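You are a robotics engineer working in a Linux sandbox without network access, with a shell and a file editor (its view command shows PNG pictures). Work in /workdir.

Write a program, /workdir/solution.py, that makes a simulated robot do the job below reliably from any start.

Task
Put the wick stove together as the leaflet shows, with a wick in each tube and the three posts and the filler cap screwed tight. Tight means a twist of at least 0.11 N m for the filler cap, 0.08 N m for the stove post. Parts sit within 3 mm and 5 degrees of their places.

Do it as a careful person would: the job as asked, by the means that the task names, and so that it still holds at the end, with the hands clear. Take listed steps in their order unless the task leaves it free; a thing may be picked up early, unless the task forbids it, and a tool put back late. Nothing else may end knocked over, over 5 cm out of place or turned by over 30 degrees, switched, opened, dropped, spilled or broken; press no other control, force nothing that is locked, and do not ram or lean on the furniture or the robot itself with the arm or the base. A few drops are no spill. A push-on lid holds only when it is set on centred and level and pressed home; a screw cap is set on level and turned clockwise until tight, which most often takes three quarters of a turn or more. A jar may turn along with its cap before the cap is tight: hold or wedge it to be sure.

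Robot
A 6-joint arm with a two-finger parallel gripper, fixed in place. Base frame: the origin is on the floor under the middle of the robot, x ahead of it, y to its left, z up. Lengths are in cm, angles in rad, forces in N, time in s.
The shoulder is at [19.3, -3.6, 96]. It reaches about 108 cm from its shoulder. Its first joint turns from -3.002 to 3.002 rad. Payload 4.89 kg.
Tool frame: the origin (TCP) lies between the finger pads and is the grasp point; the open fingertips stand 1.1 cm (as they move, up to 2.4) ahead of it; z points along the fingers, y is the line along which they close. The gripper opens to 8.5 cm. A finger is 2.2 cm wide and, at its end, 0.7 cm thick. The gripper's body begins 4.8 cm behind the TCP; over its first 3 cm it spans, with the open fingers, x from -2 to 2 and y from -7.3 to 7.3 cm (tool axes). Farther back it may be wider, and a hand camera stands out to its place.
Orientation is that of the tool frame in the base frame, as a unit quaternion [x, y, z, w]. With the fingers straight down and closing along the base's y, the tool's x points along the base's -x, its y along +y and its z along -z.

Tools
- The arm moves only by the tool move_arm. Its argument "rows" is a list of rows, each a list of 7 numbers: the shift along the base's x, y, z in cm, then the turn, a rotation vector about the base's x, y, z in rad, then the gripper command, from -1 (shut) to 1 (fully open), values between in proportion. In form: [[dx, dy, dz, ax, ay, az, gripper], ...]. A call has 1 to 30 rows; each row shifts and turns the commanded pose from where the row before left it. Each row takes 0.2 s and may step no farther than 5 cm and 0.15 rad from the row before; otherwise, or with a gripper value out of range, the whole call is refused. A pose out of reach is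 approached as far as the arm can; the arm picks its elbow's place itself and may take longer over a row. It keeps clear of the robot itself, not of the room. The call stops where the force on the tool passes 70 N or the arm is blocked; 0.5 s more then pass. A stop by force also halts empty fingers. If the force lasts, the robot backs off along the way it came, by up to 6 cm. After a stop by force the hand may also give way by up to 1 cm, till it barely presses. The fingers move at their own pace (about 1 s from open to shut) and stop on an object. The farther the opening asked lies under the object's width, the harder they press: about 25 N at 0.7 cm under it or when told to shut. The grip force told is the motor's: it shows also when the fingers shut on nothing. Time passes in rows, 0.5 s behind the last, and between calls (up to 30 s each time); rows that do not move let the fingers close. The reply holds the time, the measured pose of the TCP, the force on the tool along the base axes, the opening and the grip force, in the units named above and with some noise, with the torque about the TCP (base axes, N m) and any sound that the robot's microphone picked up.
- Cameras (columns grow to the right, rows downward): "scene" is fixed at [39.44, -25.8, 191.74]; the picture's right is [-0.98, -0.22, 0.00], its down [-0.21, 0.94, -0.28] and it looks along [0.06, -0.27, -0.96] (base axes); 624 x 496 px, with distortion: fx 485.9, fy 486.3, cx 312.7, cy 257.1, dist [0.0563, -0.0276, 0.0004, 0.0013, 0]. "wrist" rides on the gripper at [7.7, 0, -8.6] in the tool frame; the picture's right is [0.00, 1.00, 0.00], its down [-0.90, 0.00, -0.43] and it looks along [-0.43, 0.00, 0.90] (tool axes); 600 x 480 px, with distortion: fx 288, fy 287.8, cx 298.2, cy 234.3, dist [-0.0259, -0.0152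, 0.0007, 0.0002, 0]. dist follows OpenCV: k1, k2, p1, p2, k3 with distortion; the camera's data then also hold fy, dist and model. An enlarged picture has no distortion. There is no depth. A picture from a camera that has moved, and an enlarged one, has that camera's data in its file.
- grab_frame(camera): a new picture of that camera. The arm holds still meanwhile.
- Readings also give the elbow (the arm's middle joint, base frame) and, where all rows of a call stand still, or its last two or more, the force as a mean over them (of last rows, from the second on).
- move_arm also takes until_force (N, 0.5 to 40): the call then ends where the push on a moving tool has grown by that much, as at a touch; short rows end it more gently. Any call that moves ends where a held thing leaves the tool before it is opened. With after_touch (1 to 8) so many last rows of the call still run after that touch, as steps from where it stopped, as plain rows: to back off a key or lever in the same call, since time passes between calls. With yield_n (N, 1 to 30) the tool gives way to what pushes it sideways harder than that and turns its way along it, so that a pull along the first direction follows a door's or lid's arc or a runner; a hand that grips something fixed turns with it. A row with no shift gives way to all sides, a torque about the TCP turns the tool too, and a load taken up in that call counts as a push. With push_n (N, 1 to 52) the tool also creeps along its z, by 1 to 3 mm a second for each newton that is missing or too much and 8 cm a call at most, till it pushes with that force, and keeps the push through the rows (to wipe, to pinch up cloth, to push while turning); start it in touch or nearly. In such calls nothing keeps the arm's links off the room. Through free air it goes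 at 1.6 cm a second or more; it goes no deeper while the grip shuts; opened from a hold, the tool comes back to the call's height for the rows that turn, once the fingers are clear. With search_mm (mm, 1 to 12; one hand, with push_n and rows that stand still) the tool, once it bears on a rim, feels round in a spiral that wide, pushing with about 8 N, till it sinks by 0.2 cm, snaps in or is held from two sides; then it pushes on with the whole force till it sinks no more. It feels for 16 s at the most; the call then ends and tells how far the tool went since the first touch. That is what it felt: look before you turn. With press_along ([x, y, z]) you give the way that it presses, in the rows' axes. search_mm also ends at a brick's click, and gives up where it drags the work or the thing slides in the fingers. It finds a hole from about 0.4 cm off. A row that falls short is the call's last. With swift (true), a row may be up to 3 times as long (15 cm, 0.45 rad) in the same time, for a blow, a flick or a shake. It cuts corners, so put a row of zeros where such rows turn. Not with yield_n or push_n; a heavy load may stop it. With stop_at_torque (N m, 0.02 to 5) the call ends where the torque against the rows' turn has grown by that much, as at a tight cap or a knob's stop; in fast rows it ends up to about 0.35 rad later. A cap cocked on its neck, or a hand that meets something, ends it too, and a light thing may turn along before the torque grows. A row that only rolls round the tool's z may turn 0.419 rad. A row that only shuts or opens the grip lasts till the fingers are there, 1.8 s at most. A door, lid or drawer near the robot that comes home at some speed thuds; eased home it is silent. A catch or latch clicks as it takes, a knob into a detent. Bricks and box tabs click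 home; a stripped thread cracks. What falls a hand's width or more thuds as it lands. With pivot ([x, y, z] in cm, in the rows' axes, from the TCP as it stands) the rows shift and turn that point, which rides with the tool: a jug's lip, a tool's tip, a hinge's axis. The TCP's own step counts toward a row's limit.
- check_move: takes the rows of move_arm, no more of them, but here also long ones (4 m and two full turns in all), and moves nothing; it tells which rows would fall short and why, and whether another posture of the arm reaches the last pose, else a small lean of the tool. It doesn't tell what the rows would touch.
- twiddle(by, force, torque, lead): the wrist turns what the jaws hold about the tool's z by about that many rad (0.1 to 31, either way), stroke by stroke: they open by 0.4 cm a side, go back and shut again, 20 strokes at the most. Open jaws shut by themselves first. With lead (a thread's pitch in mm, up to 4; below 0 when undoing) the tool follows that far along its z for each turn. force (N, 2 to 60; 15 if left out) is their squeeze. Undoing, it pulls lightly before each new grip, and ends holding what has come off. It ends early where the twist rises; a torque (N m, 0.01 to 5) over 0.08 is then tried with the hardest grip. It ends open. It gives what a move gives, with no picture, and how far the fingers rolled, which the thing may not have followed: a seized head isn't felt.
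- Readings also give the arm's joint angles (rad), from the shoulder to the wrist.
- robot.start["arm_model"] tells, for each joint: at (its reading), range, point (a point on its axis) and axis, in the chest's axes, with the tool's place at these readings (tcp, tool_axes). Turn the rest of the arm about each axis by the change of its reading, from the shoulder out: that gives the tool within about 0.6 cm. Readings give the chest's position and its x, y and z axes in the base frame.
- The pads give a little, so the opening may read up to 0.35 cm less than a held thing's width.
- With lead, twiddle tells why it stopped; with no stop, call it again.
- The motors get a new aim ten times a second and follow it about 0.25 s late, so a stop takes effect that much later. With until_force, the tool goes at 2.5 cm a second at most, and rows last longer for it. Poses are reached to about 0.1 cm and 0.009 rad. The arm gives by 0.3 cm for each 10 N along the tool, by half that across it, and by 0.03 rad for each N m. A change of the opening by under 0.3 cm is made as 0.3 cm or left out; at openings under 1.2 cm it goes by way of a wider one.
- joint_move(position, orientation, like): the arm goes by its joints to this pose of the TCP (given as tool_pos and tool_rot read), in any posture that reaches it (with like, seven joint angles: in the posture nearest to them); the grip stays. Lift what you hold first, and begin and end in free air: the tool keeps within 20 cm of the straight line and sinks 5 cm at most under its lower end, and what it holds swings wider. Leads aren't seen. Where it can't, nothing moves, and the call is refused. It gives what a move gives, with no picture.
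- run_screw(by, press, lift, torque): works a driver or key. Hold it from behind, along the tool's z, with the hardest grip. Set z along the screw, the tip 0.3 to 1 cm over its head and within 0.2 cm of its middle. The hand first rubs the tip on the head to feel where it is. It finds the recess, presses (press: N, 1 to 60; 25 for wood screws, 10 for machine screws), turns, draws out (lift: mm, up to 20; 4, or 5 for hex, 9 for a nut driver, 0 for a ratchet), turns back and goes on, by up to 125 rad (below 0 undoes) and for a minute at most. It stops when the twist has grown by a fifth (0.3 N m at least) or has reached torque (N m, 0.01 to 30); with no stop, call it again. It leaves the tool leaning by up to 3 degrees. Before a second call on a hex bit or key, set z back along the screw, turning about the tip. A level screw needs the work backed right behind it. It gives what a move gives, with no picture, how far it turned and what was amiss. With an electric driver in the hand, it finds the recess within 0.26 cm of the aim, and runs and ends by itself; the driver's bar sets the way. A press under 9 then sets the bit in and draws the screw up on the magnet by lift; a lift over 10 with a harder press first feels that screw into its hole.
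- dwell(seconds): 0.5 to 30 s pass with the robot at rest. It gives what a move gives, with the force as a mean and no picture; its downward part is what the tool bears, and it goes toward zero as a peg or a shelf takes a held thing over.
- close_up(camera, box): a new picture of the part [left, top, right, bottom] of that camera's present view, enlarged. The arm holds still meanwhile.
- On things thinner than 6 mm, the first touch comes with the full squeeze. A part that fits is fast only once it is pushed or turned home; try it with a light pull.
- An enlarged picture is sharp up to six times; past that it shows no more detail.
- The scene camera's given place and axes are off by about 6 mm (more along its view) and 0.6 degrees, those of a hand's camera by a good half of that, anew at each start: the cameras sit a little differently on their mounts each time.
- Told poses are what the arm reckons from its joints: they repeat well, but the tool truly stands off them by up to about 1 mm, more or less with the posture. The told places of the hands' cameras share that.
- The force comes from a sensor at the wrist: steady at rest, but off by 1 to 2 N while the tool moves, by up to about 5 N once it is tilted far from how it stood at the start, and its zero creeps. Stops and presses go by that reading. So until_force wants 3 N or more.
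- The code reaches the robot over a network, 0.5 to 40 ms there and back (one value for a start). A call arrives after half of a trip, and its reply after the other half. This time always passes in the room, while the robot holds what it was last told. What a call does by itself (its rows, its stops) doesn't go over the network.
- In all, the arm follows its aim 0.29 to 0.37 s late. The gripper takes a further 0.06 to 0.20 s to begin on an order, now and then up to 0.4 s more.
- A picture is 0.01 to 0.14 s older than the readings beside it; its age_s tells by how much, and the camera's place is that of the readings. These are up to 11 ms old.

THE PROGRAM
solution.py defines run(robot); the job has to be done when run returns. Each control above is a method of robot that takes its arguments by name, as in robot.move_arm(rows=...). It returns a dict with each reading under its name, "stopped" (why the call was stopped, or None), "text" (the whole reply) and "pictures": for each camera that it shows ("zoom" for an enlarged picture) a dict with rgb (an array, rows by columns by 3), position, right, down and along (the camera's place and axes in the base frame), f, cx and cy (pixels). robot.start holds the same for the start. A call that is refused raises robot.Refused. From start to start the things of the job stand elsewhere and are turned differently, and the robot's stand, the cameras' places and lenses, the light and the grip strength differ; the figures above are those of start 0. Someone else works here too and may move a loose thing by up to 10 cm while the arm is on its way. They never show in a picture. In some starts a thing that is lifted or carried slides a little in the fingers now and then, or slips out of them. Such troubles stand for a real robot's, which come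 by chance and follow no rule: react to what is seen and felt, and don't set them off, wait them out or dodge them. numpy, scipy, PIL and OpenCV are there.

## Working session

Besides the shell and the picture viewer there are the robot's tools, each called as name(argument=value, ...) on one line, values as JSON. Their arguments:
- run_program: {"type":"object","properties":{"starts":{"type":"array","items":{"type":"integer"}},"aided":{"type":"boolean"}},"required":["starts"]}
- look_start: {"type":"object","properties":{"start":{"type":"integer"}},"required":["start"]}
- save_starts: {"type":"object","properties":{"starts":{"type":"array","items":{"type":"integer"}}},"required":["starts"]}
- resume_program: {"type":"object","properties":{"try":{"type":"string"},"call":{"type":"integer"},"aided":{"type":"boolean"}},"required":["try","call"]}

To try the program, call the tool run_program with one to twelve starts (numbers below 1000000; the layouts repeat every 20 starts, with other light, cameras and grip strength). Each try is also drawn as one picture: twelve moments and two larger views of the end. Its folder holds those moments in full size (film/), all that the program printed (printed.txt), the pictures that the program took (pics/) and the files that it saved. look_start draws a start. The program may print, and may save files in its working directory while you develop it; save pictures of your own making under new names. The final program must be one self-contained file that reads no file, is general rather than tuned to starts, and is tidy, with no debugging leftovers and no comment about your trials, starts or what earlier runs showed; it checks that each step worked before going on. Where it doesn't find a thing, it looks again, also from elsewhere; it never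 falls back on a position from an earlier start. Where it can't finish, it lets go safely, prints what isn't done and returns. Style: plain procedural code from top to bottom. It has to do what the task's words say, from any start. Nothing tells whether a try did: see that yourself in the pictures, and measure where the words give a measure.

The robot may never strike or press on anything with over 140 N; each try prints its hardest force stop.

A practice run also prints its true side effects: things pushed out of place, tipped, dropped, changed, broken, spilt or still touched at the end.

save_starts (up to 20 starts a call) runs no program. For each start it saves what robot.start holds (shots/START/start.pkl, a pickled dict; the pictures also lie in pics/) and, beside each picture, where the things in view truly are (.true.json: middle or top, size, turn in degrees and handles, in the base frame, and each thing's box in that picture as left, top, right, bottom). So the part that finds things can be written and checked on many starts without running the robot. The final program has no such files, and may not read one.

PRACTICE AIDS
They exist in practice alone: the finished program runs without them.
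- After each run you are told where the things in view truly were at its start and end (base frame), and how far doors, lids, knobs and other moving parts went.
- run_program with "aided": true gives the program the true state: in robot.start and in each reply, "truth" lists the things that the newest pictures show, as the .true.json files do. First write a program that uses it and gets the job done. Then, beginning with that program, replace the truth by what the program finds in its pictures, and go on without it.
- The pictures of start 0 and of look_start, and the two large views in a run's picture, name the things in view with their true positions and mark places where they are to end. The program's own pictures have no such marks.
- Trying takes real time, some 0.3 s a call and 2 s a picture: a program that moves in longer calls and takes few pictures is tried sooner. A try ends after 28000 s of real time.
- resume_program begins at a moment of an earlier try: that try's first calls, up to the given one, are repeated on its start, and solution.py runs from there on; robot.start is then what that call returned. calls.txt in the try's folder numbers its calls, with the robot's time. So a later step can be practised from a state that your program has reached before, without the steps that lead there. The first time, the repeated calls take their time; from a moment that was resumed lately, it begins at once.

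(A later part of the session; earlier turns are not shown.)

View /workdir/view/m0.png

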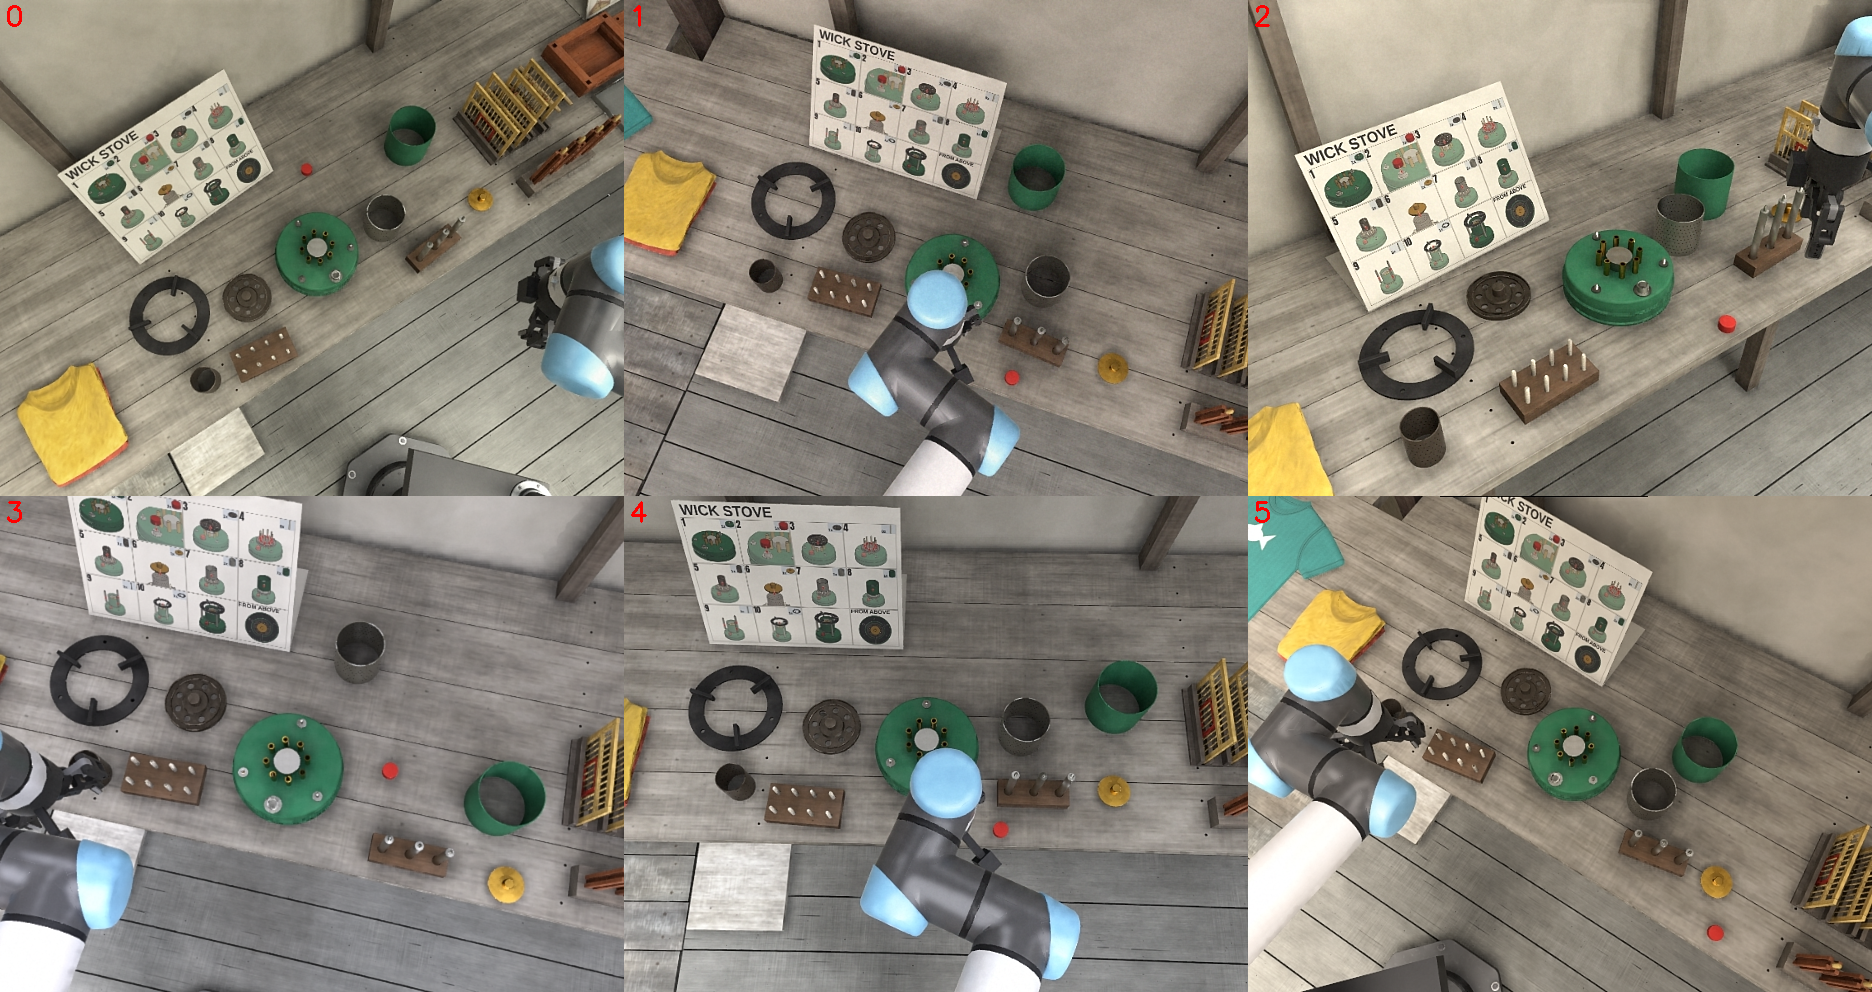

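View /workdir/view/m6.png

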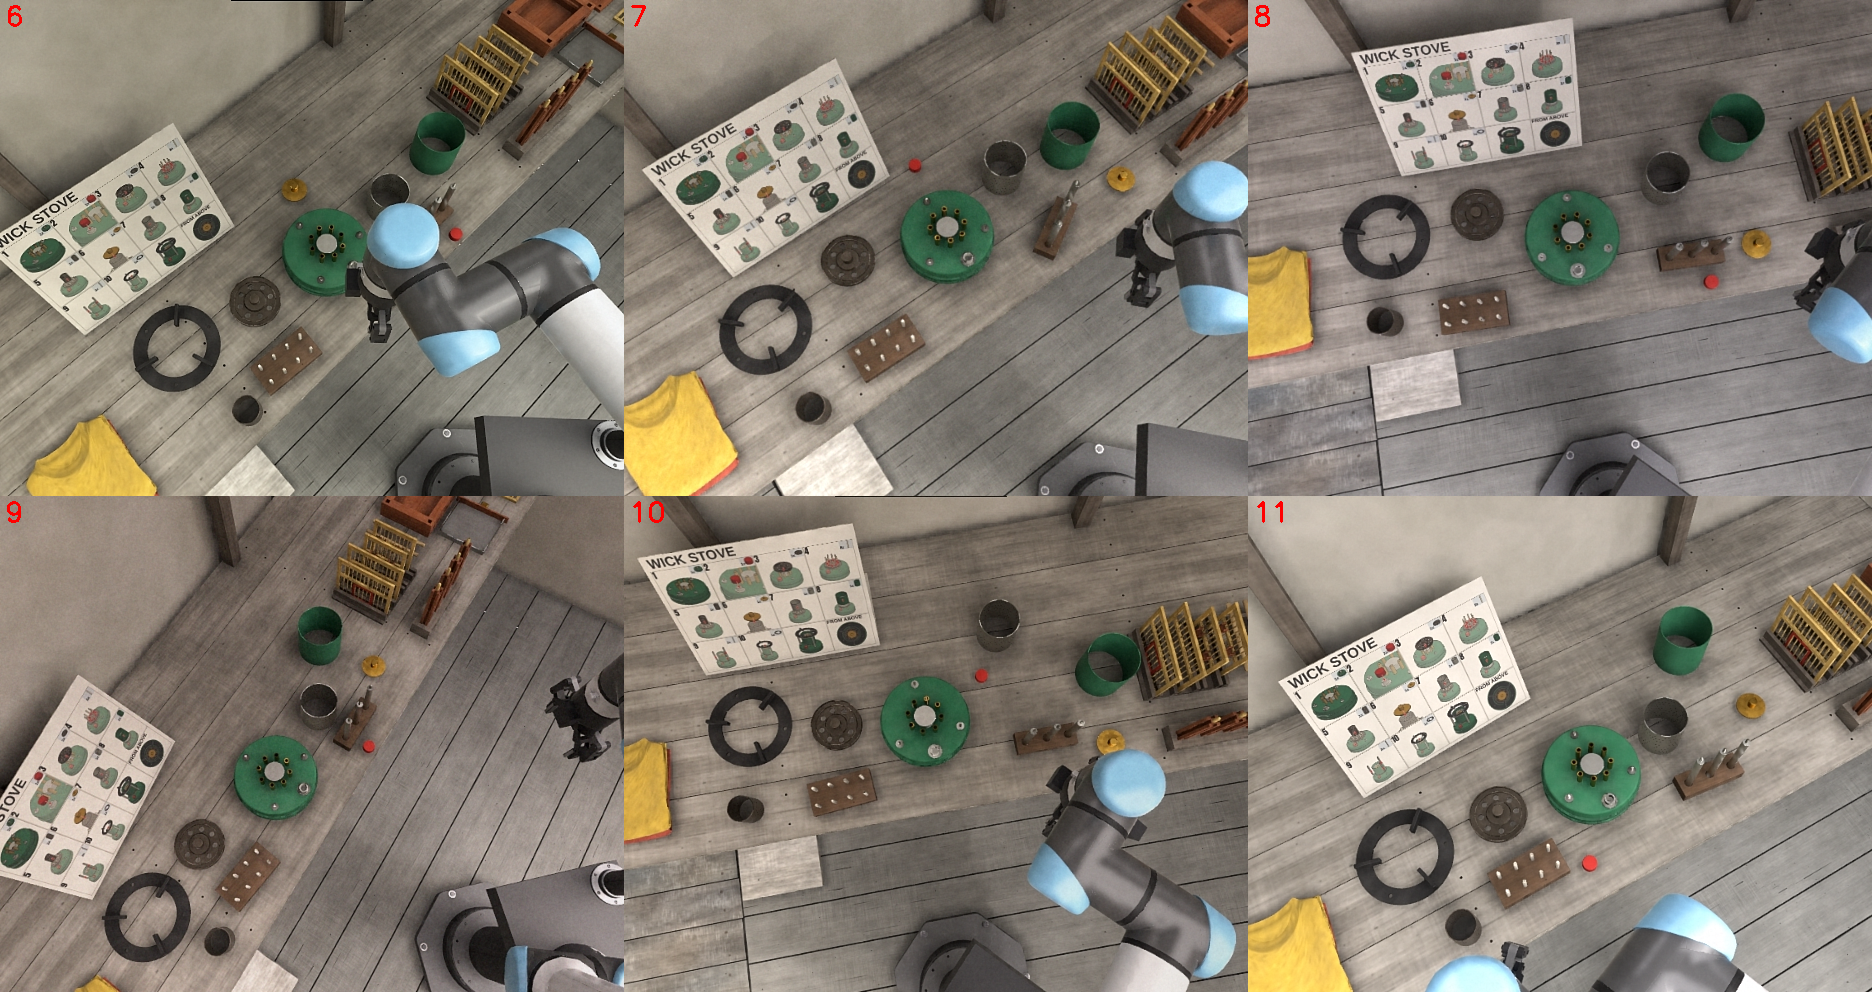

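View /workdir/view/m12.png

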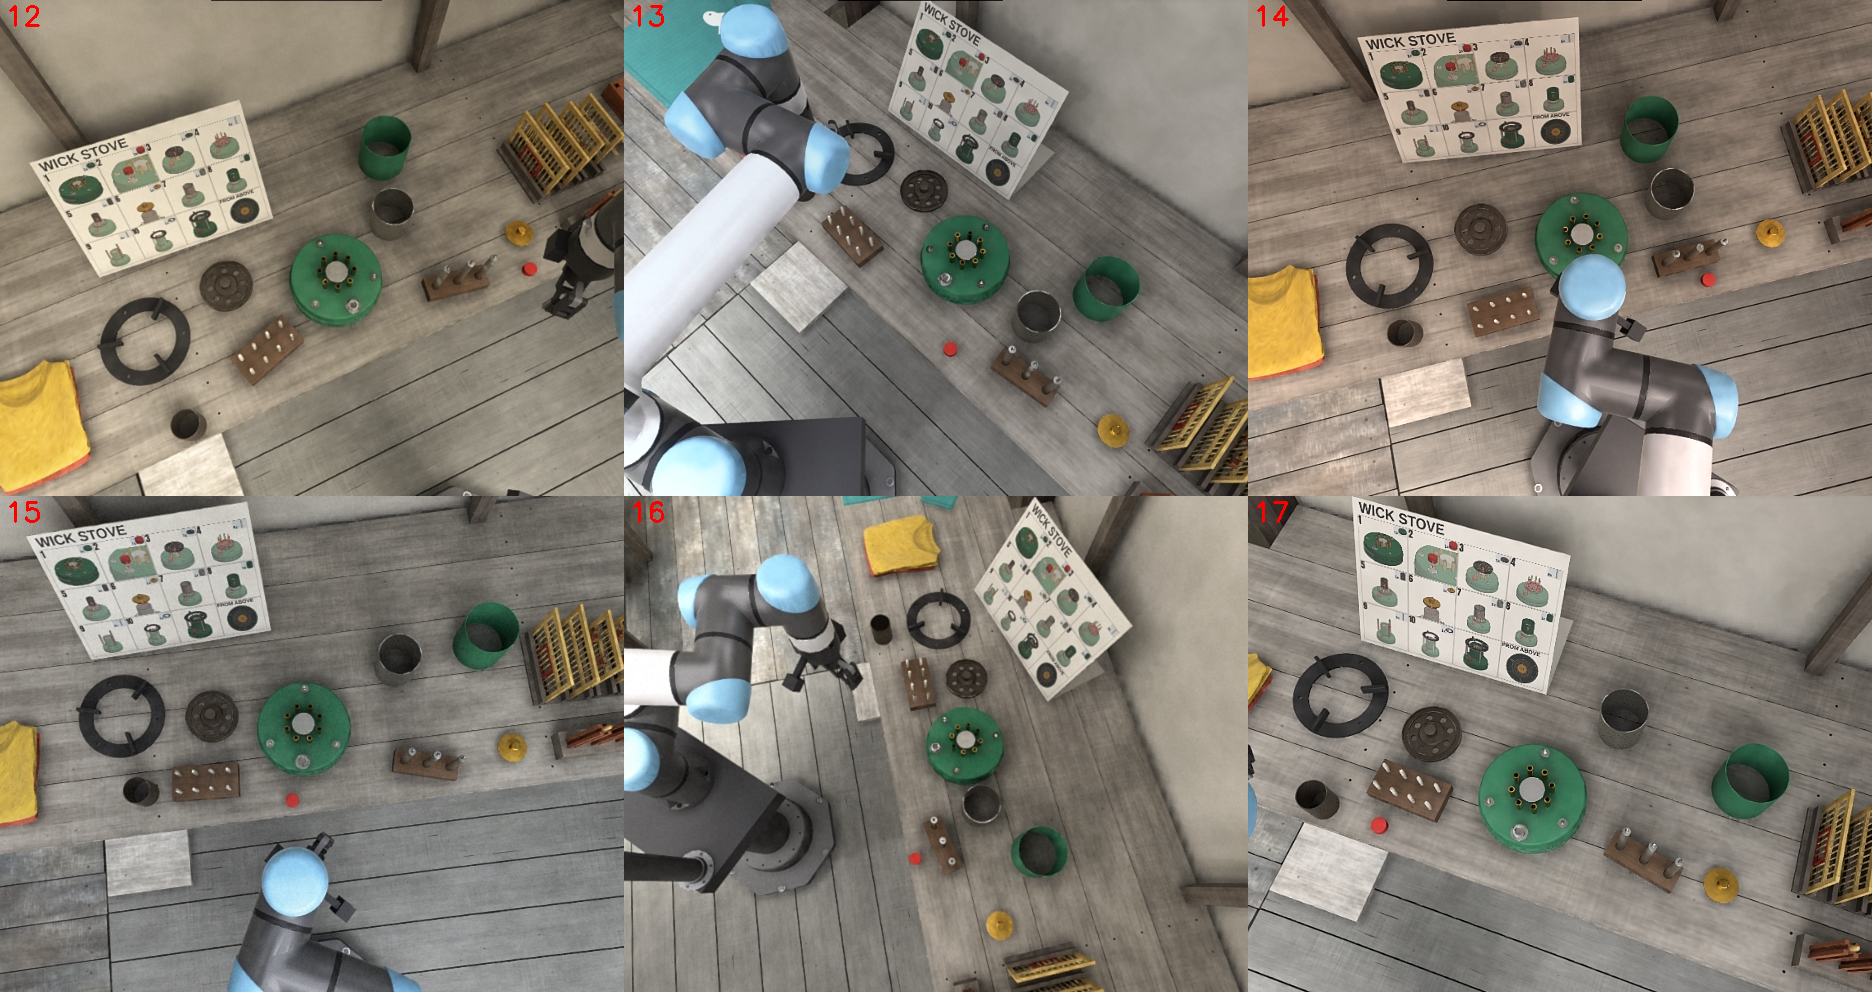

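```bash
cd /workdir; cat > solution.py <<'E'
import numpy as np, cv2
def run(robot):
    def z(name, cam, box):
        r = robot.close_up(camera=cam, box=box)
        p = r['pictures']['zoom']
        print(name, {k:(v if k!='rgb' else v.shape) for k,v in p.items()}, r['clock'])
    z('leaf', 'scene', [40, 75, 310, 315])
    z('leafA', 'scene', [45, 125, 175, 229])
    z('leafB', 'scene', [150, 80, 280, 184])
    z('leafC', 'scene', [80, 190, 220, 310])
    z('leafD', 'scene', [170, 140, 310, 255])
    z('tank', 'scene', [305, 220, 435, 330])
    z('plate', 'scene', [205, 260, 295, 332])
    z('ring', 'scene', [100, 295, 235, 405])
    z('wicks', 'scene', [245, 330, 360, 425])
    z('posts', 'scene', [470, 180, 580, 285])
    z('chim', 'scene', [395, 140, 500, 260])
    print(robot.grab_frame(camera='wrist')['text'])
    print([a for a in dir(robot) if not a.startswith('_')])
E
```

```text
(no output)
```

run_program(starts=[2])

```text
start 2: the program crashed; ended at 0 s after 1 calls; force stops 0; side effects: none; picture: runs/003_start2/film.png
truly, at the start (base frame, cm): stove tank middle [57.3, -50.7, 77.6], turned -141.0 degrees; burner plate middle [78.7, -43.6, 74.4], turned -142.0 degrees; stiff wick middle [67.2, -20.4, 76.3], turned -133.0 degrees; stiff wick middle [64.7, -23.0, 76.3], turned -133.0 degrees; stiff wick middle [62.3, -25.6, 76.3], turned -133.0 degrees; stiff wick middle [59.8, -28.3, 76.3], turned -133.0 degrees; stiff wick middle [70.0, -23.0, 76.3], turned -133.0 degrees; stiff wick middle [67.5, -25.6, 76.3], turned -133.0 degrees; stiff wick middle [65.0, -28.2, 76.3], turned -133.0 degrees; stiff wick middle [62.6, -30.9, 76.3], turned -133.0 degrees; narrow chimney middle [80.5, -10.7, 76.5], turned -70.0 degrees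; middle chimney middle [47.4, -66.0, 77.4], turned -132.0 degrees; green jacket middle [43.2, -79.6, 78.3], turned 44.0 degrees; flame spreader middle [25.0, -78.7, 74.5], turned -124.0 degrees; pan ring middle [88.7, -27.9, 74.2], turned -115.0 degrees; filler cap middle [36.9, -44.4, 73.8], turned -64.0 degrees
truly, at the end (base frame, cm): stove tank middle [57.3, -50.7, 77.6], turned -141.0 degrees; burner plate middle [78.7, -43.6, 74.4], turned -142.0 degrees; stiff wick middle [67.2, -20.4, 76.3], turned -133.0 degrees; stiff wick middle [64.7, -23.0, 76.3], turned -133.0 degrees; stiff wick middle [62.3, -25.6, 76.3], turned -133.0 degrees; stiff wick middle [59.8, -28.3, 76.3], turned -133.0 degrees; stiff wick middle [70.0, -23.0, 76.3], turned -133.0 degrees; stiff wick middle [67.5, -25.6, 76.3], turned -133.0 degrees; stiff wick middle [65.0, -28.2, 76.3], turned -133.0 degrees; stiff wick middle [62.6, -30.9, 76.3], turned -133.0 degrees; narrow chimney middle [80.5, -10.7, 76.5], turned -70.0 degrees; middle chimney middle [47.4, -66.0, 77.4], turned -132.0 degrees; green jacket middle [43.2, -79.6, 78.3], turned 44.0 degrees; flame spreader middle [25.0, -78.7, 74.5], turned -124.0 degrees; pan ring middle [88.7, -27.9, 74.2], turned -115.0 degrees; filler cap middle [36.9, -44.4, 73.8], turned -64.0 degrees
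Traceback (most recent call last):
  File "solution.py", line 7, in run
    z('leaf', 'scene', [40, 75, 310, 315])
    ~^^^^^^^^^^^^^^^^^^^^^^^^^^^^^^^^^^^^^
  File "solution.py", line 6, in z
    print(name, {k:(v if k!='rgb' else v.shape) for k,v in p.items()}, r['clock'])
                                                                       ~^^^^^^^^^
KeyError: 'clock'
```

```bash
cd /workdir; sed -i "s/, r\['clock'\])/, list(r.keys()), r['text'])/" solution.py
```

```text
(no output)
```

run_program(starts=[2])

```text
start 2: the program ran to its end; ended at 0 s after 12 calls; force stops 0; side effects: none; picture: runs/004_start2/film.png
truly, at the start (base frame, cm): stove tank middle [57.3, -50.7, 77.6], turned -141.0 degrees; burner plate middle [78.7, -43.6, 74.4], turned -142.0 degrees; stiff wick middle [67.2, -20.4, 76.3], turned -133.0 degrees; stiff wick middle [64.7, -23.0, 76.3], turned -133.0 degrees; stiff wick middle [62.3, -25.6, 76.3], turned -133.0 degrees; stiff wick middle [59.8, -28.3, 76.3], turned -133.0 degrees; stiff wick middle [70.0, -23.0, 76.3], turned -133.0 degrees; stiff wick middle [67.5, -25.6, 76.3], turned -133.0 degrees; stiff wick middle [65.0, -28.2, 76.3], turned -133.0 degrees; stiff wick middle [62.6, -30.9, 76.3], turned -133.0 degrees; narrow chimney middle [80.5, -10.7, 76.5], turned -70.0 degrees; middle chimney middle [47.4, -66.0, 77.4], turned -132.0 degrees; green jacket middle [43.2, -79.6, 78.3], turned 44.0 degrees; flame spreader middle [25.0, -78.7, 74.5], turned -124.0 degrees; pan ring middle [88.7, -27.9, 74.2], turned -115.0 degrees; filler cap middle [36.9, -44.4, 73.8], turned -64.0 degrees
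truly, at the end (base frame, cm): stove tank middle [57.3, -50.7, 77.6], turned -141.0 degrees; burner plate middle [78.7, -43.6, 74.4], turned -142.0 degrees; stiff wick middle [67.2, -20.4, 76.3], turned -133.0 degrees; stiff wick middle [64.7, -23.0, 76.3], turned -133.0 degrees; stiff wick middle [62.3, -25.6, 76.3], turned -133.0 degrees; stiff wick middle [59.8, -28.3, 76.3], turned -133.0 degrees; stiff wick middle [70.0, -23.0, 76.3], turned -133.0 degrees; stiff wick middle [67.5, -25.6, 76.3], turned -133.0 degrees; stiff wick middle [65.0, -28.2, 76.3], turned -133.0 degrees; stiff wick middle [62.6, -30.9, 76.3], turned -133.0 degrees; narrow chimney middle [80.5, -10.7, 76.5], turned -70.0 degrees; middle chimney middle [47.4, -66.0, 77.4], turned -132.0 degrees; green jacket middle [43.2, -79.6, 78.3], turned 44.0 degrees; flame spreader middle [25.0, -78.7, 74.5], turned -124.0 degrees; pan ring middle [88.7, -27.9, 74.2], turned -115.0 degrees; filler cap middle [36.9, -44.4, 73.8], turned -64.0 degrees
624, 3)} ['stopped', 'text', '4.33 times; it has an f, cx and cy of its own', 'pictures'] 4.33 times; it has an f, cx and cy of its own
tank {'position': array([ 49.85,  34.74, 158.45]), 'right': array([-0.9782, -0.2076,  0.    ]), 'down': array([-0.1406,  0.6628, -0.7355]), 'along': array([ 0.1527, -0.7195, -0.6775]), 'f': 2855.5, 'cx': 53.5, 'cy': 167.4, 'age_s': 0.107, 'rgb': (497, 624, 3)} ['stopped', 'text', '4.52 times; it has an f, cx and cy of its own', 'pictures'] 4.52 times; it has an f, cx and cy of its own
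plate {'position': array([ 49.85,  34.74, 158.45]), 'right': array([-0.9782, -0.2076,  0.    ]), 'down': array([-0.1406,  0.6628, -0.7355]), 'along': array([ 0.1527, -0.7195, -0.6775]), 'f': 4363.2, 'cx': 744.7, 'cy': -20.0, 'age_s': 0.093, 'rgb': (497, 624, 3)} ['stopped', 'text', '6.91 times; it has an f, cx and cy of its own', 'pictures'] 6.91 times; it has an f, cx and cy of its own
ring {'position': array([ 49.85,  34.74, 158.45]), 'right': array([-0.9782, -0.2076,  0.    ]), 'down': array([-0.1406,  0.6628, -0.7355]), 'along': array([ 0.1527, -0.7195, -0.6775]), 'f': 2861.9, 'cx': 967.2, 'cy': -170.6, 'age_s': 0.1, 'rgb': (497, 624, 3)} ['stopped', 'text', '4.53 times; it has an f, cx and cy of its own', 'pictures'] 4.53 times; it has an f, cx and cy of its own
wicks {'position': array([ 49.85,  34.74, 158.45]), 'right': array([-0.9782, -0.2076,  0.    ]), 'down': array([-0.1406,  0.6628, -0.7355]), 'along': array([ 0.1527, -0.7195, -0.6775]), 'f': 3325.6, 'cx': 365.8, 'cy': -383.4, 'age_s': 0.12, 'rgb': (497, 624, 3)} ['stopped', 'text', '5.27 times; it has an f, cx and cy of its own', 'pictures'] 5.27 times; it has an f, cx and cy of its own
posts {'position': array([ 49.85,  34.74, 158.45]), 'right': array([-0.9782, -0.2076,  0.    ]), 'down': array([-0.1406,  0.6628, -0.7355]), 'along': array([ 0.1527, -0.7195, -0.6775]), 'f': 3001.4, 'cx': -688.8, 'cy': 364.6, 'age_s': 0.116, 'rgb': (497, 624, 3)} ['stopped', 'text', '4.75 times; it has an f, cx and cy of its own', 'pictures'] 4.75 times; it has an f, cx and cy of its own
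chim {'position': array([ 49.85,  34.74, 158.45]), 'right': array([-0.9782, -0.2076,  0.    ]), 'down': array([-0.1406,  0.6628, -0.7355]), 'along': array([ 0.1527, -0.7195, -0.6775]), 'f': 2623.9, 'cx': -245.5, 'cy': 484.6, 'age_s': 0.103, 'rgb': (497, 624, 3)} ['stopped', 'text', '4.16 times; it has an f, cx and cy of its own', 'pictures'] 4.16 times; it has an f, cx and cy of its own
taken
['Refused', 'start']
```

```bash
cd /workdir; ls runs/004_start2 runs/004_start2/pics; cat runs/004_start2/calls.txt | head -20; python3 -c "
import cv2,glob,numpy as np
f=sorted(glob.glob('runs/004_start2/pics/*zoom*.png'))
im=[cv2.resize(cv2.imread(x),(624,497)) for x in f]
cv2.imwrite('view/a.png',np.vstack([np.hstack(im[1:3]),np.hstack(im[3:5])]))
cv2.imwrite('view/b.png',np.vstack([np.hstack(im[5:8]),np.hstack(im[8:11])]))
"
```

```text
runs/004_start2:
calls.txt
film
film.png
pics
printed.txt
solution.py

runs/004_start2/pics:
000_scene.json
000_scene.png
000_wrist.json
000_wrist.png
001_zoom.json
001_zoom.png
002_zoom.json
002_zoom.png
003_zoom.json
003_zoom.png
004_zoom.json
004_zoom.png
005_zoom.json
005_zoom.png
006_zoom.json
006_zoom.png
007_zoom.json
007_zoom.png
008_zoom.json
008_zoom.png
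009_zoom.json
009_zoom.png
010_zoom.json
010_zoom.png
011_zoom.json
011_zoom.png
012_wrist.json
012_wrist.png
1 0.1 s close_up
2 0.1 s close_up
3 0.1 s close_up
4 0.1 s close_up
5 0.1 s close_up
6 0.2 s close_up
7 0.2 s close_up
8 0.2 s close_up
9 0.3 s close_up
10 0.3 s close_up
11 0.3 s close_up
12 0.3 s grab_frame
```

View /workdir/view/a.png

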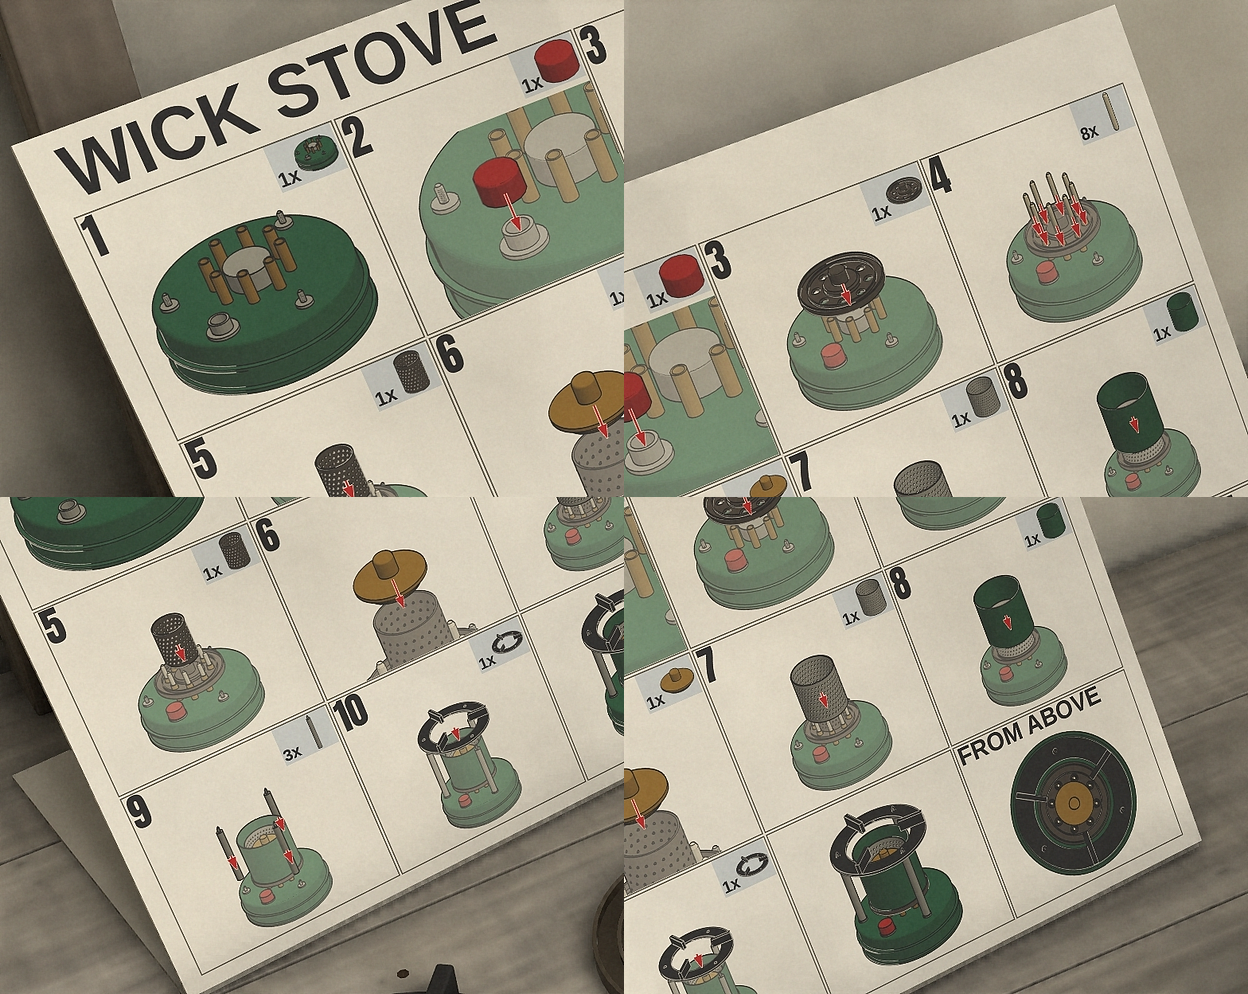

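View /workdir/view/b.png

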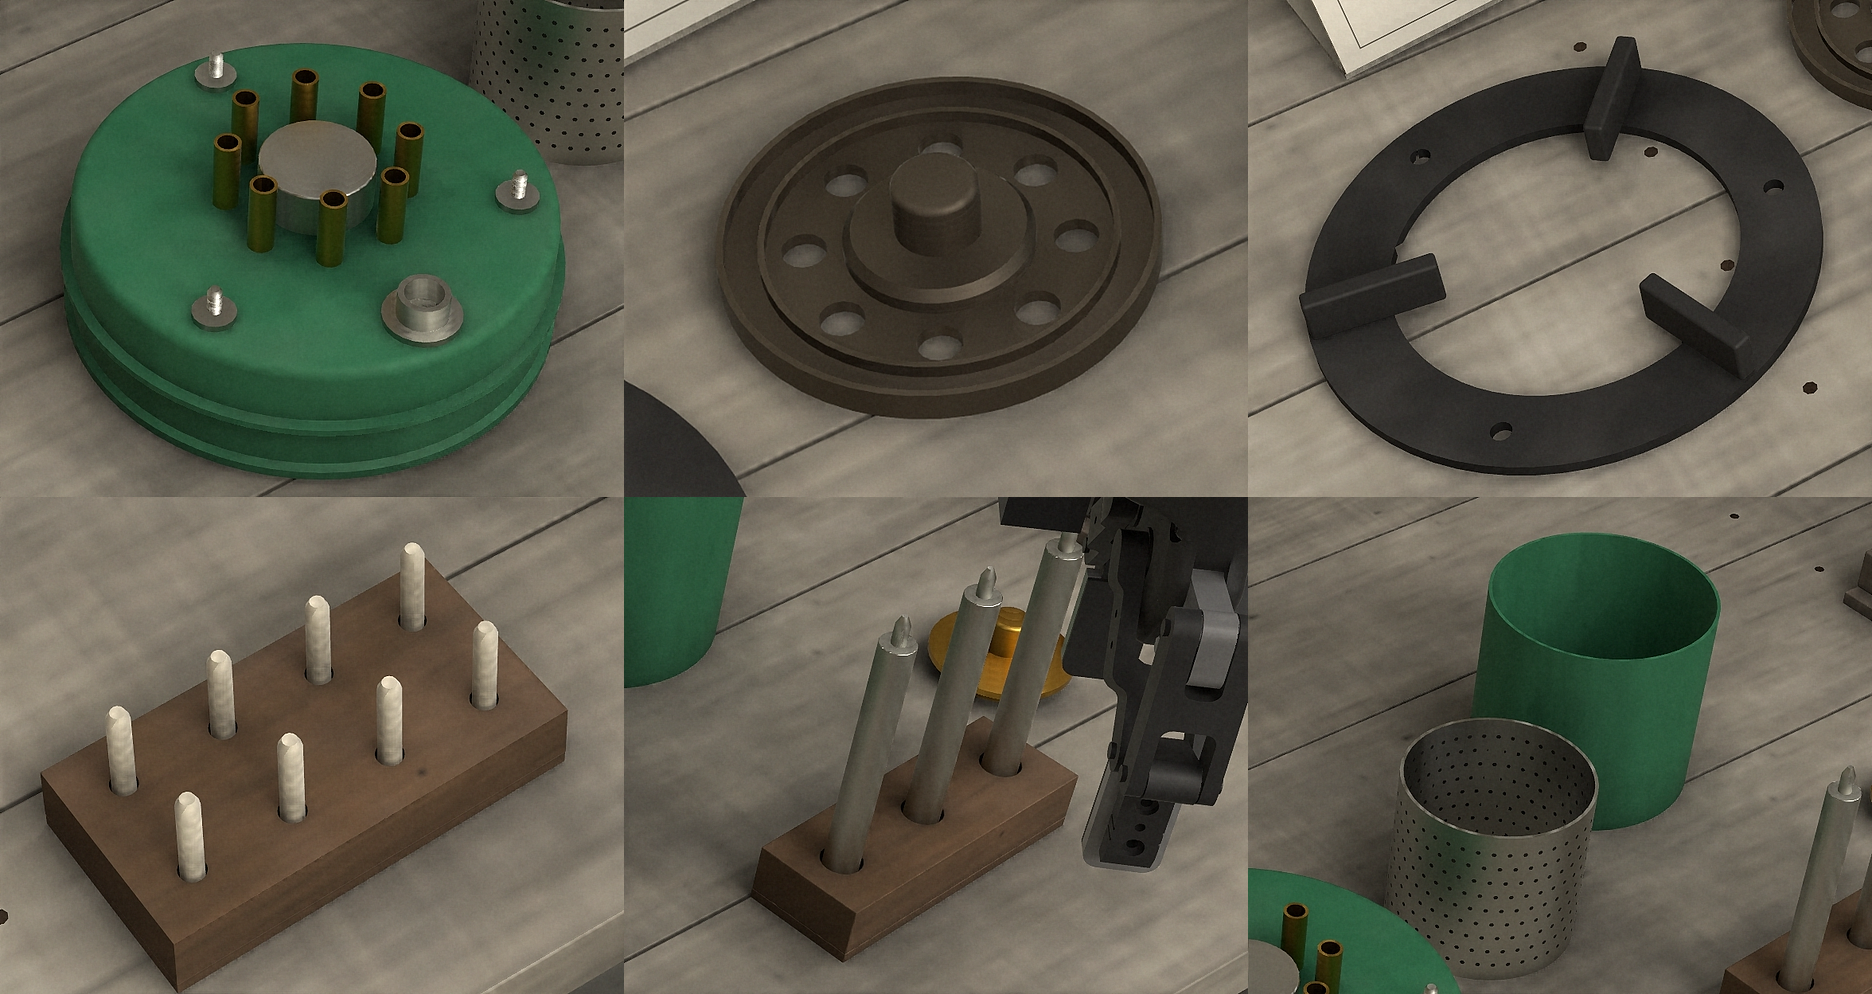

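```bash
cd /workdir; cat > solution.py <<'E'
import numpy as np, cv2, pickle, time, os
from scipy.spatial.transform import Rotation as Rot
DOWN=np.diag([-1.,1,-1])
def run(robot):
    print(os.getcwd())
    S={'r':robot.start}
    log=[]
    def pose():
        return np.array(S['r']['tool_pos']), Rot.from_quat(S['r']['tool_rot']).as_matrix()
    def goto(p,R,g=1):
        p0,R0=pose()
        d=np.array(p)-p0; w=Rot.from_matrix(R@R0.T).as_rotvec()
        n=int(max(np.linalg.norm(d)/4.5,np.linalg.norm(w)/0.14,0))+1
        rows=[[*(d/n),*(w/n),g]]*n
        rows=[[float(x) for x in r] for r in rows]
        t=time.time()
        for i in range(0,n,30):
            S['r']=robot.move_arm(rows=rows[i:i+30])
        p1,R1=pose()
        print('goto',n,'err',np.round(p1-p,2),np.round(Rot.from_matrix(R1@R.T).as_rotvec(),4),S['r']['clock'],S['r']['stopped'],S['r']['joint angles'],list(S['r'].get('pictures',{})),round(time.time()-t,2))
    def yaw(a): return Rot.from_euler('z',a).as_matrix()@DOWN
    def look(name,target,a,dist,rad,tilt=0):
        R=yaw(a)@Rot.from_euler('y',tilt).as_matrix()
        al=R@np.array([-0.43,0,0.903])
        cam=np.array(target)-al*dist
        goto(cam-R@np.array([7.7,0,-8.6]),R)
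        h=288*rad/dist
        t=time.time()
        r=robot.close_up(camera='wrist',box=[298-h*1.25,234-h,298+h*1.25,234+h])
        print(name,r['text'],round(time.time()-t,2))
        log.append((name,S['r']['tool_pos'],S['r']['tool_rot'],r['pictures']['zoom']))
    T={t['name']:t for t in robot.start['truth']} if isinstance(robot.start['truth'],list) else robot.start['truth']
    print(T.keys())
    p,R=pose()
    goto([p[0],p[1],108],R)
    tank=np.array([57.3,-50.7,80.5])
    for a in (-0.9,0.7,1.9,-2.4):
        look('tank',tank,a,26,8.5)
    look('tank',tank,-0.9,22,8.5,0.44)
    print(S['r']['text']); print(S['r'].get('truth'))
    for name,c,rad,d in (('plate',[78.7,-43.6,74.4],6.3,28),('ring',[88.7,-27.9,74],10,28),('wicks',[65,-25.6,77],7,26),('narrow',[80.5,-10.7,77],5.5,28),('middle',[47.4,-66,78],7,30),('jacket',[43.2,-79.6,79],8,30),('spreader',[25,-78.7,74.5],4.5,32),('cap',[36.9,-44.4,74],4,30),('posts',[31,-62,82],9,30)):
        for a in (-0.9,0.9):
            look(name,c,a,d,rad)
    r=robot.grab_frame(camera='wrist')
    pickle.dump(log,open('log.pkl','wb'))
E
```

```text
(no output)
```

run_program(starts=[2], aided=true)

```text
start 2: the program ran to its end; ended at 72 s after 48 calls; force stops 0; side effects: none; picture: runs/005_start2/film.png
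truly, at the start (base frame, cm): stove tank middle [57.3, -50.7, 77.6], turned -141.0 degrees; burner plate middle [78.7, -43.6, 74.4], turned -142.0 degrees; stiff wick middle [67.2, -20.4, 76.3], turned -133.0 degrees; stiff wick middle [64.7, -23.0, 76.3], turned -133.0 degrees; stiff wick middle [62.3, -25.6, 76.3], turned -133.0 degrees; stiff wick middle [59.8, -28.3, 76.3], turned -133.0 degrees; stiff wick middle [70.0, -23.0, 76.3], turned -133.0 degrees; stiff wick middle [67.5, -25.6, 76.3], turned -133.0 degrees; stiff wick middle [65.0, -28.2, 76.3], turned -133.0 degrees; stiff wick middle [62.6, -30.9, 76.3], turned -133.0 degrees; narrow chimney middle [80.5, -10.7, 76.5], turned -70.0 degrees; middle chimney middle [47.4, -66.0, 77.4], turned -132.0 degrees; green jacket middle [43.2, -79.6, 78.3], turned 44.0 degrees; flame spreader middle [25.0, -78.7, 74.5], turned -124.0 degrees; pan ring middle [88.7, -27.9, 74.2], turned -115.0 degrees; filler cap middle [36.9, -44.4, 73.8], turned -64.0 degrees
truly, at the end (base frame, cm): stove tank middle [57.3, -50.7, 77.6], turned -141.0 degrees; burner plate middle [78.7, -43.6, 74.4], turned -142.0 degrees; stiff wick middle [67.2, -20.4, 76.3], turned -133.0 degrees; stiff wick middle [64.7, -23.0, 76.3], turned -133.0 degrees; stiff wick middle [62.3, -25.6, 76.3], turned -133.0 degrees; stiff wick middle [59.8, -28.3, 76.3], turned -133.0 degrees; stiff wick middle [70.0, -23.0, 76.3], turned -133.0 degrees; stiff wick middle [67.5, -25.6, 76.3], turned -133.0 degrees; stiff wick middle [65.0, -28.2, 76.3], turned -133.0 degrees; stiff wick middle [62.6, -30.9, 76.3], turned -133.0 degrees; narrow chimney middle [80.5, -10.7, 76.5], turned -70.0 degrees; middle chimney middle [47.4, -66.0, 77.4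], turned -132.0 degrees; green jacket middle [43.2, -79.6, 78.3], turned 44.0 degrees; flame spreader middle [25.0, -78.7, 74.5], turned -124.0 degrees; pan ring middle [88.7, -27.9, 74.2], turned -115.0 degrees; filler cap middle [36.9, -44.4, 73.8], turned -64.0 degrees
8 -0.0023] 30.6 None [-0.604, 0.38, 0.0, 1.71, 2.089, 1.571, 0.298] [] 1.76
wicks 3.07 times; it has an f, cx and cy of its own 0.75
goto 13 err [-0.01 -0.06  0.11] [-0.0009  0.0018  0.0005] 33.8 None [-0.675, 0.428, 0.0, 1.635, 2.059, 1.573, -1.576] [] 1.67
wicks 3.07 times; it has an f, cx and cy of its own 0.49
goto 13 err [-0.    0.06 -0.06] [-0.0018  0.0009 -0.0067] 37.0 None [-0.286, 0.6, 0.0, 1.314, 1.913, 1.571, 0.618] [] 1.68
narrow 4.21 times; it has an f, cx and cy of its own 0.85
goto 13 err [ 0.01 -0.09 -0.09] [0.0046 0.0089 0.0041] 40.3 None [-0.38, 0.63, 0.0, 1.265, 1.887, 1.569, -1.285] [] 1.78
narrow 4.21 times; it has an f, cx and cy of its own 0.55
goto 13 err [-0.14 -0.   -0.  ] [-0.0018  0.0009 -0.0041] 43.5 None [-1.204, 0.59, 0.0, 1.255, 1.848, 1.573, -0.302] [] 1.89
middle 3.55 times; it has an f, cx and cy of its own 0.75
goto 13 err [ 0.06  0.   -0.07] [ 0.0035 -0.0027  0.0041] 46.7 None [-1.241, 0.782, 0.0, 0.929, 1.707, 1.566, -2.147] [] 1.82
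middle 3.55 times; it has an f, cx and cy of its own 0.57
goto 13 err [-0.01 -0.04  0.04] [-0.0009 -0.0018 -0.0023] 49.9 None [-1.311, 0.873, 0.0, 0.74, 1.614, 1.569, -0.408] [] 1.7
jacket 3.10 times; it has an f, cx and cy of its own 0.66
goto 13 err [-0.09  1.5  -0.06] [-0.009  -0.0044 -0.2717] 53.0 None [-1.332, 1.234, 0.0, 0.038, 1.285, 1.571, -1.958] [] 1.57
jacket 3.10 times; it has an f, cx and cy of its own 0.47
goto 11 err [-0.06  0.09  0.01] [-0.0035 -0.0027 -0.0023] 55.8 None [-1.548, 0.667, 0.0, 1.173, 1.845, 1.567, -0.646] [] 1.54
spreader 5.90 times; it has an f, cx and cy of its own 0.64
goto 13 err [-0.02 -0.04  0.03] [-0.0018 -0.0009 -0.0022] 59.0 None [-1.55, 0.951, 0.0, 0.663, 1.616, 1.571, -2.445] [] 1.59
spreader 5.90 times; it has an f, cx and cy of its own 0.48
goto 13 err [-0.03 -0.   -0.06] [ 0.0018 -0.0009 -0.0023] 62.2 None [-1.248, 0.103, 0.0, 2.053, 2.154, 1.571, -0.346] [] 1.76
cap 6.22 times; it has an f, cx and cy of its own 0.62
goto 13 err [-0.06 -0.11 -0.05] [-0.0009  0.0018 -0.0022] 65.4 None [-1.295, 0.257, 0.0, 1.862, 2.119, 1.574, -2.194] [] 1.73
cap 6.22 times; it has an f, cx and cy of its own 0.46
goto 13 err [ 0.06 -0.   -0.  ] [0.0035 0.0027 0.004 ] 68.6 None [-1.428, 0.312, 0.0, 1.56, 1.871, 1.573, -0.532] [] 1.62
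posts 2.75 times; it has an f, cx and cy of its own 0.67
goto 13 err [ 0.08 -0.05 -0.03] [0.0036 0.0017 0.0041] 71.8 None [-1.445, 0.496, 0.0, 1.299, 1.791, 1.571, -2.349] [] 1.7
posts 2.75 times; it has an f, cx and cy of its own 0.47
```

```bash
cd /workdir; ls runs/005_start2 runs/005_start2/pics | head -30; head -c 5000 runs/005_start2/printed.txt; python3 -c "
import cv2,glob,numpy as np
f=sorted(glob.glob('runs/005_start2/pics/*zoom*.png'))
im=[cv2.resize(cv2.imread(x),(600,480)) for x in f]
print(len(im))
im+= [cv2.imread(sorted(glob.glob('runs/005_start2/pics/*wrist*.png'))[-1])]
for k in range(4):
    a=im[6*k:6*k+6]
    cv2.imwrite(f'view/a{k}.png',np.vstack([np.hstack(a[:3]),np.hstack(a[3:])]))
"
```

```text
runs/005_start2:
calls.txt
film
film.png
log.pkl
pics
printed.txt
solution.py

runs/005_start2/pics:
000_scene.json
000_scene.png
000_wrist.json
000_wrist.png
003_zoom.json
003_zoom.png
006_zoom.json
006_zoom.png
008_zoom.json
008_zoom.png
010_zoom.json
010_zoom.png
013_zoom.json
013_zoom.png
015_zoom.json
015_zoom.png
017_zoom.json
017_zoom.png
020_zoom.json
020_zoom.png
/workdir/runs/005_start2
dict_keys(['stove tank', 'burner plate', 'stiff wick', 'narrow chimney', 'middle chimney', 'green jacket', 'flame spreader', 'pan ring', 'filler cap'])
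goto 2 err [0.03 0.06 0.03] [0. 0. 0.] 1.0 None [-1.346, -0.082, 0.0, 1.81, 1.731, 1.571, -1.344] [] 0.82
goto 7 err [-0.05 -0.09 -0.05] [ 0.0027 -0.0035 -0.0005] 3.9 None [-0.972, 0.506, 0.0, 1.419, 1.925, 1.566, -0.072] [] 1.46
tank 2.52 times; it has an f, cx and cy of its own 0.77
goto 12 err [-0.05 -0.03  0.04] [-0.0012 -0.0026  0.0004] 7.7 None [-1.018, 0.578, 0.0, 1.304, 1.885, 1.569, -1.716] [] 2.03
tank 2.52 times; it has an f, cx and cy of its own 0.74
goto 9 err [ 0.13  0.08 -0.01] [0.0012 0.0016 0.0018] 10.1 None [-0.976, 0.665, 0.0, 1.161, 1.822, 1.573, -2.876] [] 1.25
tank 2.52 times; it has an f, cx and cy of its own 0.58
goto 15 err [-1.09 -4.96 -0.01] [-8.0000e-04  2.1000e-03 -1.7915e+00] 11.1 None [-0.969, 0.658, 0.0, 1.173, 1.829, 1.573, -3.061] [] 0.57
tank 2.52 times; it has an f, cx and cy of its own 0.53
goto 22 err [-0.1  -0.14 -0.1 ] [ 0.0019  0.0005 -0.0036] 16.1 None [-0.958, 1.026, 0.0, 0.56, 1.143, 1.593, -0.049] [] 2.6
tank 2.12 times; it has an f, cx and cy of its own 0.81
clock: 16.1
tool_pos: [59.19, -53.35, 91.34]
tool_rot: [0.426, 0.878, 0.096, -0.197]
ft_force: [1.3, -0.5, 0.2]
wrist_torque: [0.05, 0.15, 0.03]
width: 8.52
finger_force: 0.1
joint angles: [-0.958, 1.026, 0.0, 0.56, 1.143, 1.593, -0.049]
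elbow: [27.5, -29.3, 118.0]
joints allow a turn about the tool's z of: [2.967, -2.967]
chest position: [0.0, 0.0, 96.0]
chest axes: [[1.0, 0.0, 0.0], [0.0, 1.0, 0.0], [0.0, 0.0, 1.0]]
[{'name': 'stove tank', 'centre': [57.3, -50.7, 77.6], 'size': [20.4, 20.4, 9.2], 'yaw': -141.0, 'tilt': 0, 'foot_top_z': [73.0, 82.2]}, {'name': 'burner plate', 'centre': [78.7, -43.6, 74.4], 'size': [12.1, 12.1, 2.8], 'yaw': -142.0, 'tilt': 0, 'foot_top_z': [73.0, 75.8]}, {'name': 'stiff wick', 'centre': [67.2, -20.4, 76.3], 'size': [0.8, 0.7, 5.6], 'yaw': -133.0, 'tilt': 0, 'foot_top_z': [73.5, 79.1]}, {'name': 'stiff wick', 'centre': [64.7, -23.0, 76.3], 'size': [0.8, 0.7, 5.6], 'yaw': -133.0, 'tilt': 0, 'foot_top_z': [73.5, 79.1]}, {'name': 'stiff wick', 'centre': [62.3, -25.6, 76.3], 'size': [0.8, 0.7, 5.6], 'yaw': -133.0, 'tilt': 0, 'foot_top_z': [73.5, 79.1]}, {'name': 'stiff wick', 'centre': [59.8, -28.3, 76.3], 'size': [0.8, 0.7, 5.6], 'yaw': -133.0, 'tilt': 0, 'foot_top_z': [73.5, 79.1]}, {'name': 'stiff wick', 'centre': [70.0, -23.0, 76.3], 'size': [0.8, 0.7, 5.6], 'yaw': -133.0, 'tilt': 0, 'foot_top_z': [73.5, 79.1]}, {'name': 'stiff wick', 'centre': [67.5, -25.6, 76.3], 'size': [0.8, 0.7, 5.6], 'yaw': -133.0, 'tilt': 0, 'foot_top_z': [73.5, 79.1]}, {'name': 'stiff wick', 'centre': [65.0, -28.2, 76.3], 'size': [0.8, 0.7, 5.6], 'yaw': -133.0, 'tilt': 0, 'foot_top_z': [73.5, 79.1]}, {'name': 'stiff wick', 'centre': [62.6, -30.9, 76.3], 'size': [0.8, 0.7, 5.6], 'yaw': -133.0, 'tilt': 0, 'foot_top_z': [73.5, 79.1]}, {'name': 'narrow chimney', 'centre': [80.5, -10.7, 76.5], 'size': [5.7, 5.7, 7.0], 'yaw': -70.0, 'tilt': 0, 'foot_top_z': [73.0, 80.0]}, {'name': 'middle chimney', 'centre': [47.4, -66.0, 77.4], 'size': [9.3, 9.3, 8.8], 'yaw': -132.0, 'tilt': 0, 'foot_top_z': [73.0, 81.8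]}, {'name': 'green jacket', 'centre': [43.2, -79.6, 78.3], 'size': [11.6, 11.6, 10.6], 'yaw': 44.0, 'tilt': 0, 'foot_top_z': [73.0, 83.6]}, {'name': 'flame spreader', 'centre': [25.0, -78.7, 74.5], 'size': [6.4, 6.4, 3.0], 'yaw': -124.0, 'tilt': 0, 'foot_top_z': [73.0, 76.0]}, {'name': 'pan ring', 'centre': [88.7, -27.9, 74.2], 'size': [19.4, 19.2, 2.5], 'yaw': -115.0, 'tilt': 0, 'foot_top_z': [73.0, 75.5]}, {'name': 'filler cap', 'centre': [36.9, -44.4, 73.8], 'size': [3.0, 3.0, 1.6], 'yaw': -64.0, 'tilt': 0, 'foot_top_z': [73.0, 74.6]}]
goto 5 err [-0.    0.04  0.05] [-0.0001  0.0045 -0.0023] 17.8 None [-0.688, 0.836, 0.0, 0.969, 1.801, 1.573, 0.215] [] 0.93
plate 3.68 times; it has an f, cx and cy of its own 0.61
goto 13 err [-0.03 -0.05  0.04] [0.0045 0.0044 0.0067] 21.0 None [-0.752, 0.951, 0.0, 0.756, 1.7, 1.571, -1.658] [] 1.73
plate 3.68 times; it has an f, cx and cy of its own 0.58
goto 13 err [-0.04 -0.07  0.03] [-0.0036  0.0017 -0.0041] 24.2 None [-0.457, 0.927, 0.0, 0.815, 1.74, 1.574, 0.447] [] 1.78
ring 2.30 times; it has an f, cx and cy of its own 0.89
goto 13 err [ 0.01 -0.02  0.1 ] [ 0.0009 -0.0018  0.0041] 27.4 None [-0.531, 1.004, 0.0, 0.667, 1.67, 1.569, -1.435] [] 1.76
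ring 2.30 times; it has an f, cx and cy of its own 0.59
goto 13 err [ 0.01  0.   -0.12] [ 0.0009  0.0018 -0.0023] 30.6 None [-0.604, 0.38, 0.0, 1.71, 2.089, 1.571, 0.298] [] 1.76
wicks 3.07 times; it has an f, cx and cy of its own 0.75
goto 13 err [-0.01 -0.06  0.11] [-0.0009  0.0018  0.0005] 33.8 None [-0.675, 0.428, 0.0, 1.635, 2.059, 1.573, -1.576] [] 1.67
wicks 3.07 times; it has an f, cx and cy of its own 0.49
goto 13 err [-0.    0.06 -0.06] [-0.0018  0.0009 -0.0067] 37.0 None [-0.286, 0.6, 0.0, 1.314, 1.913, 1.571, 0.618] [] 1.68
narrow 4.21 23
```

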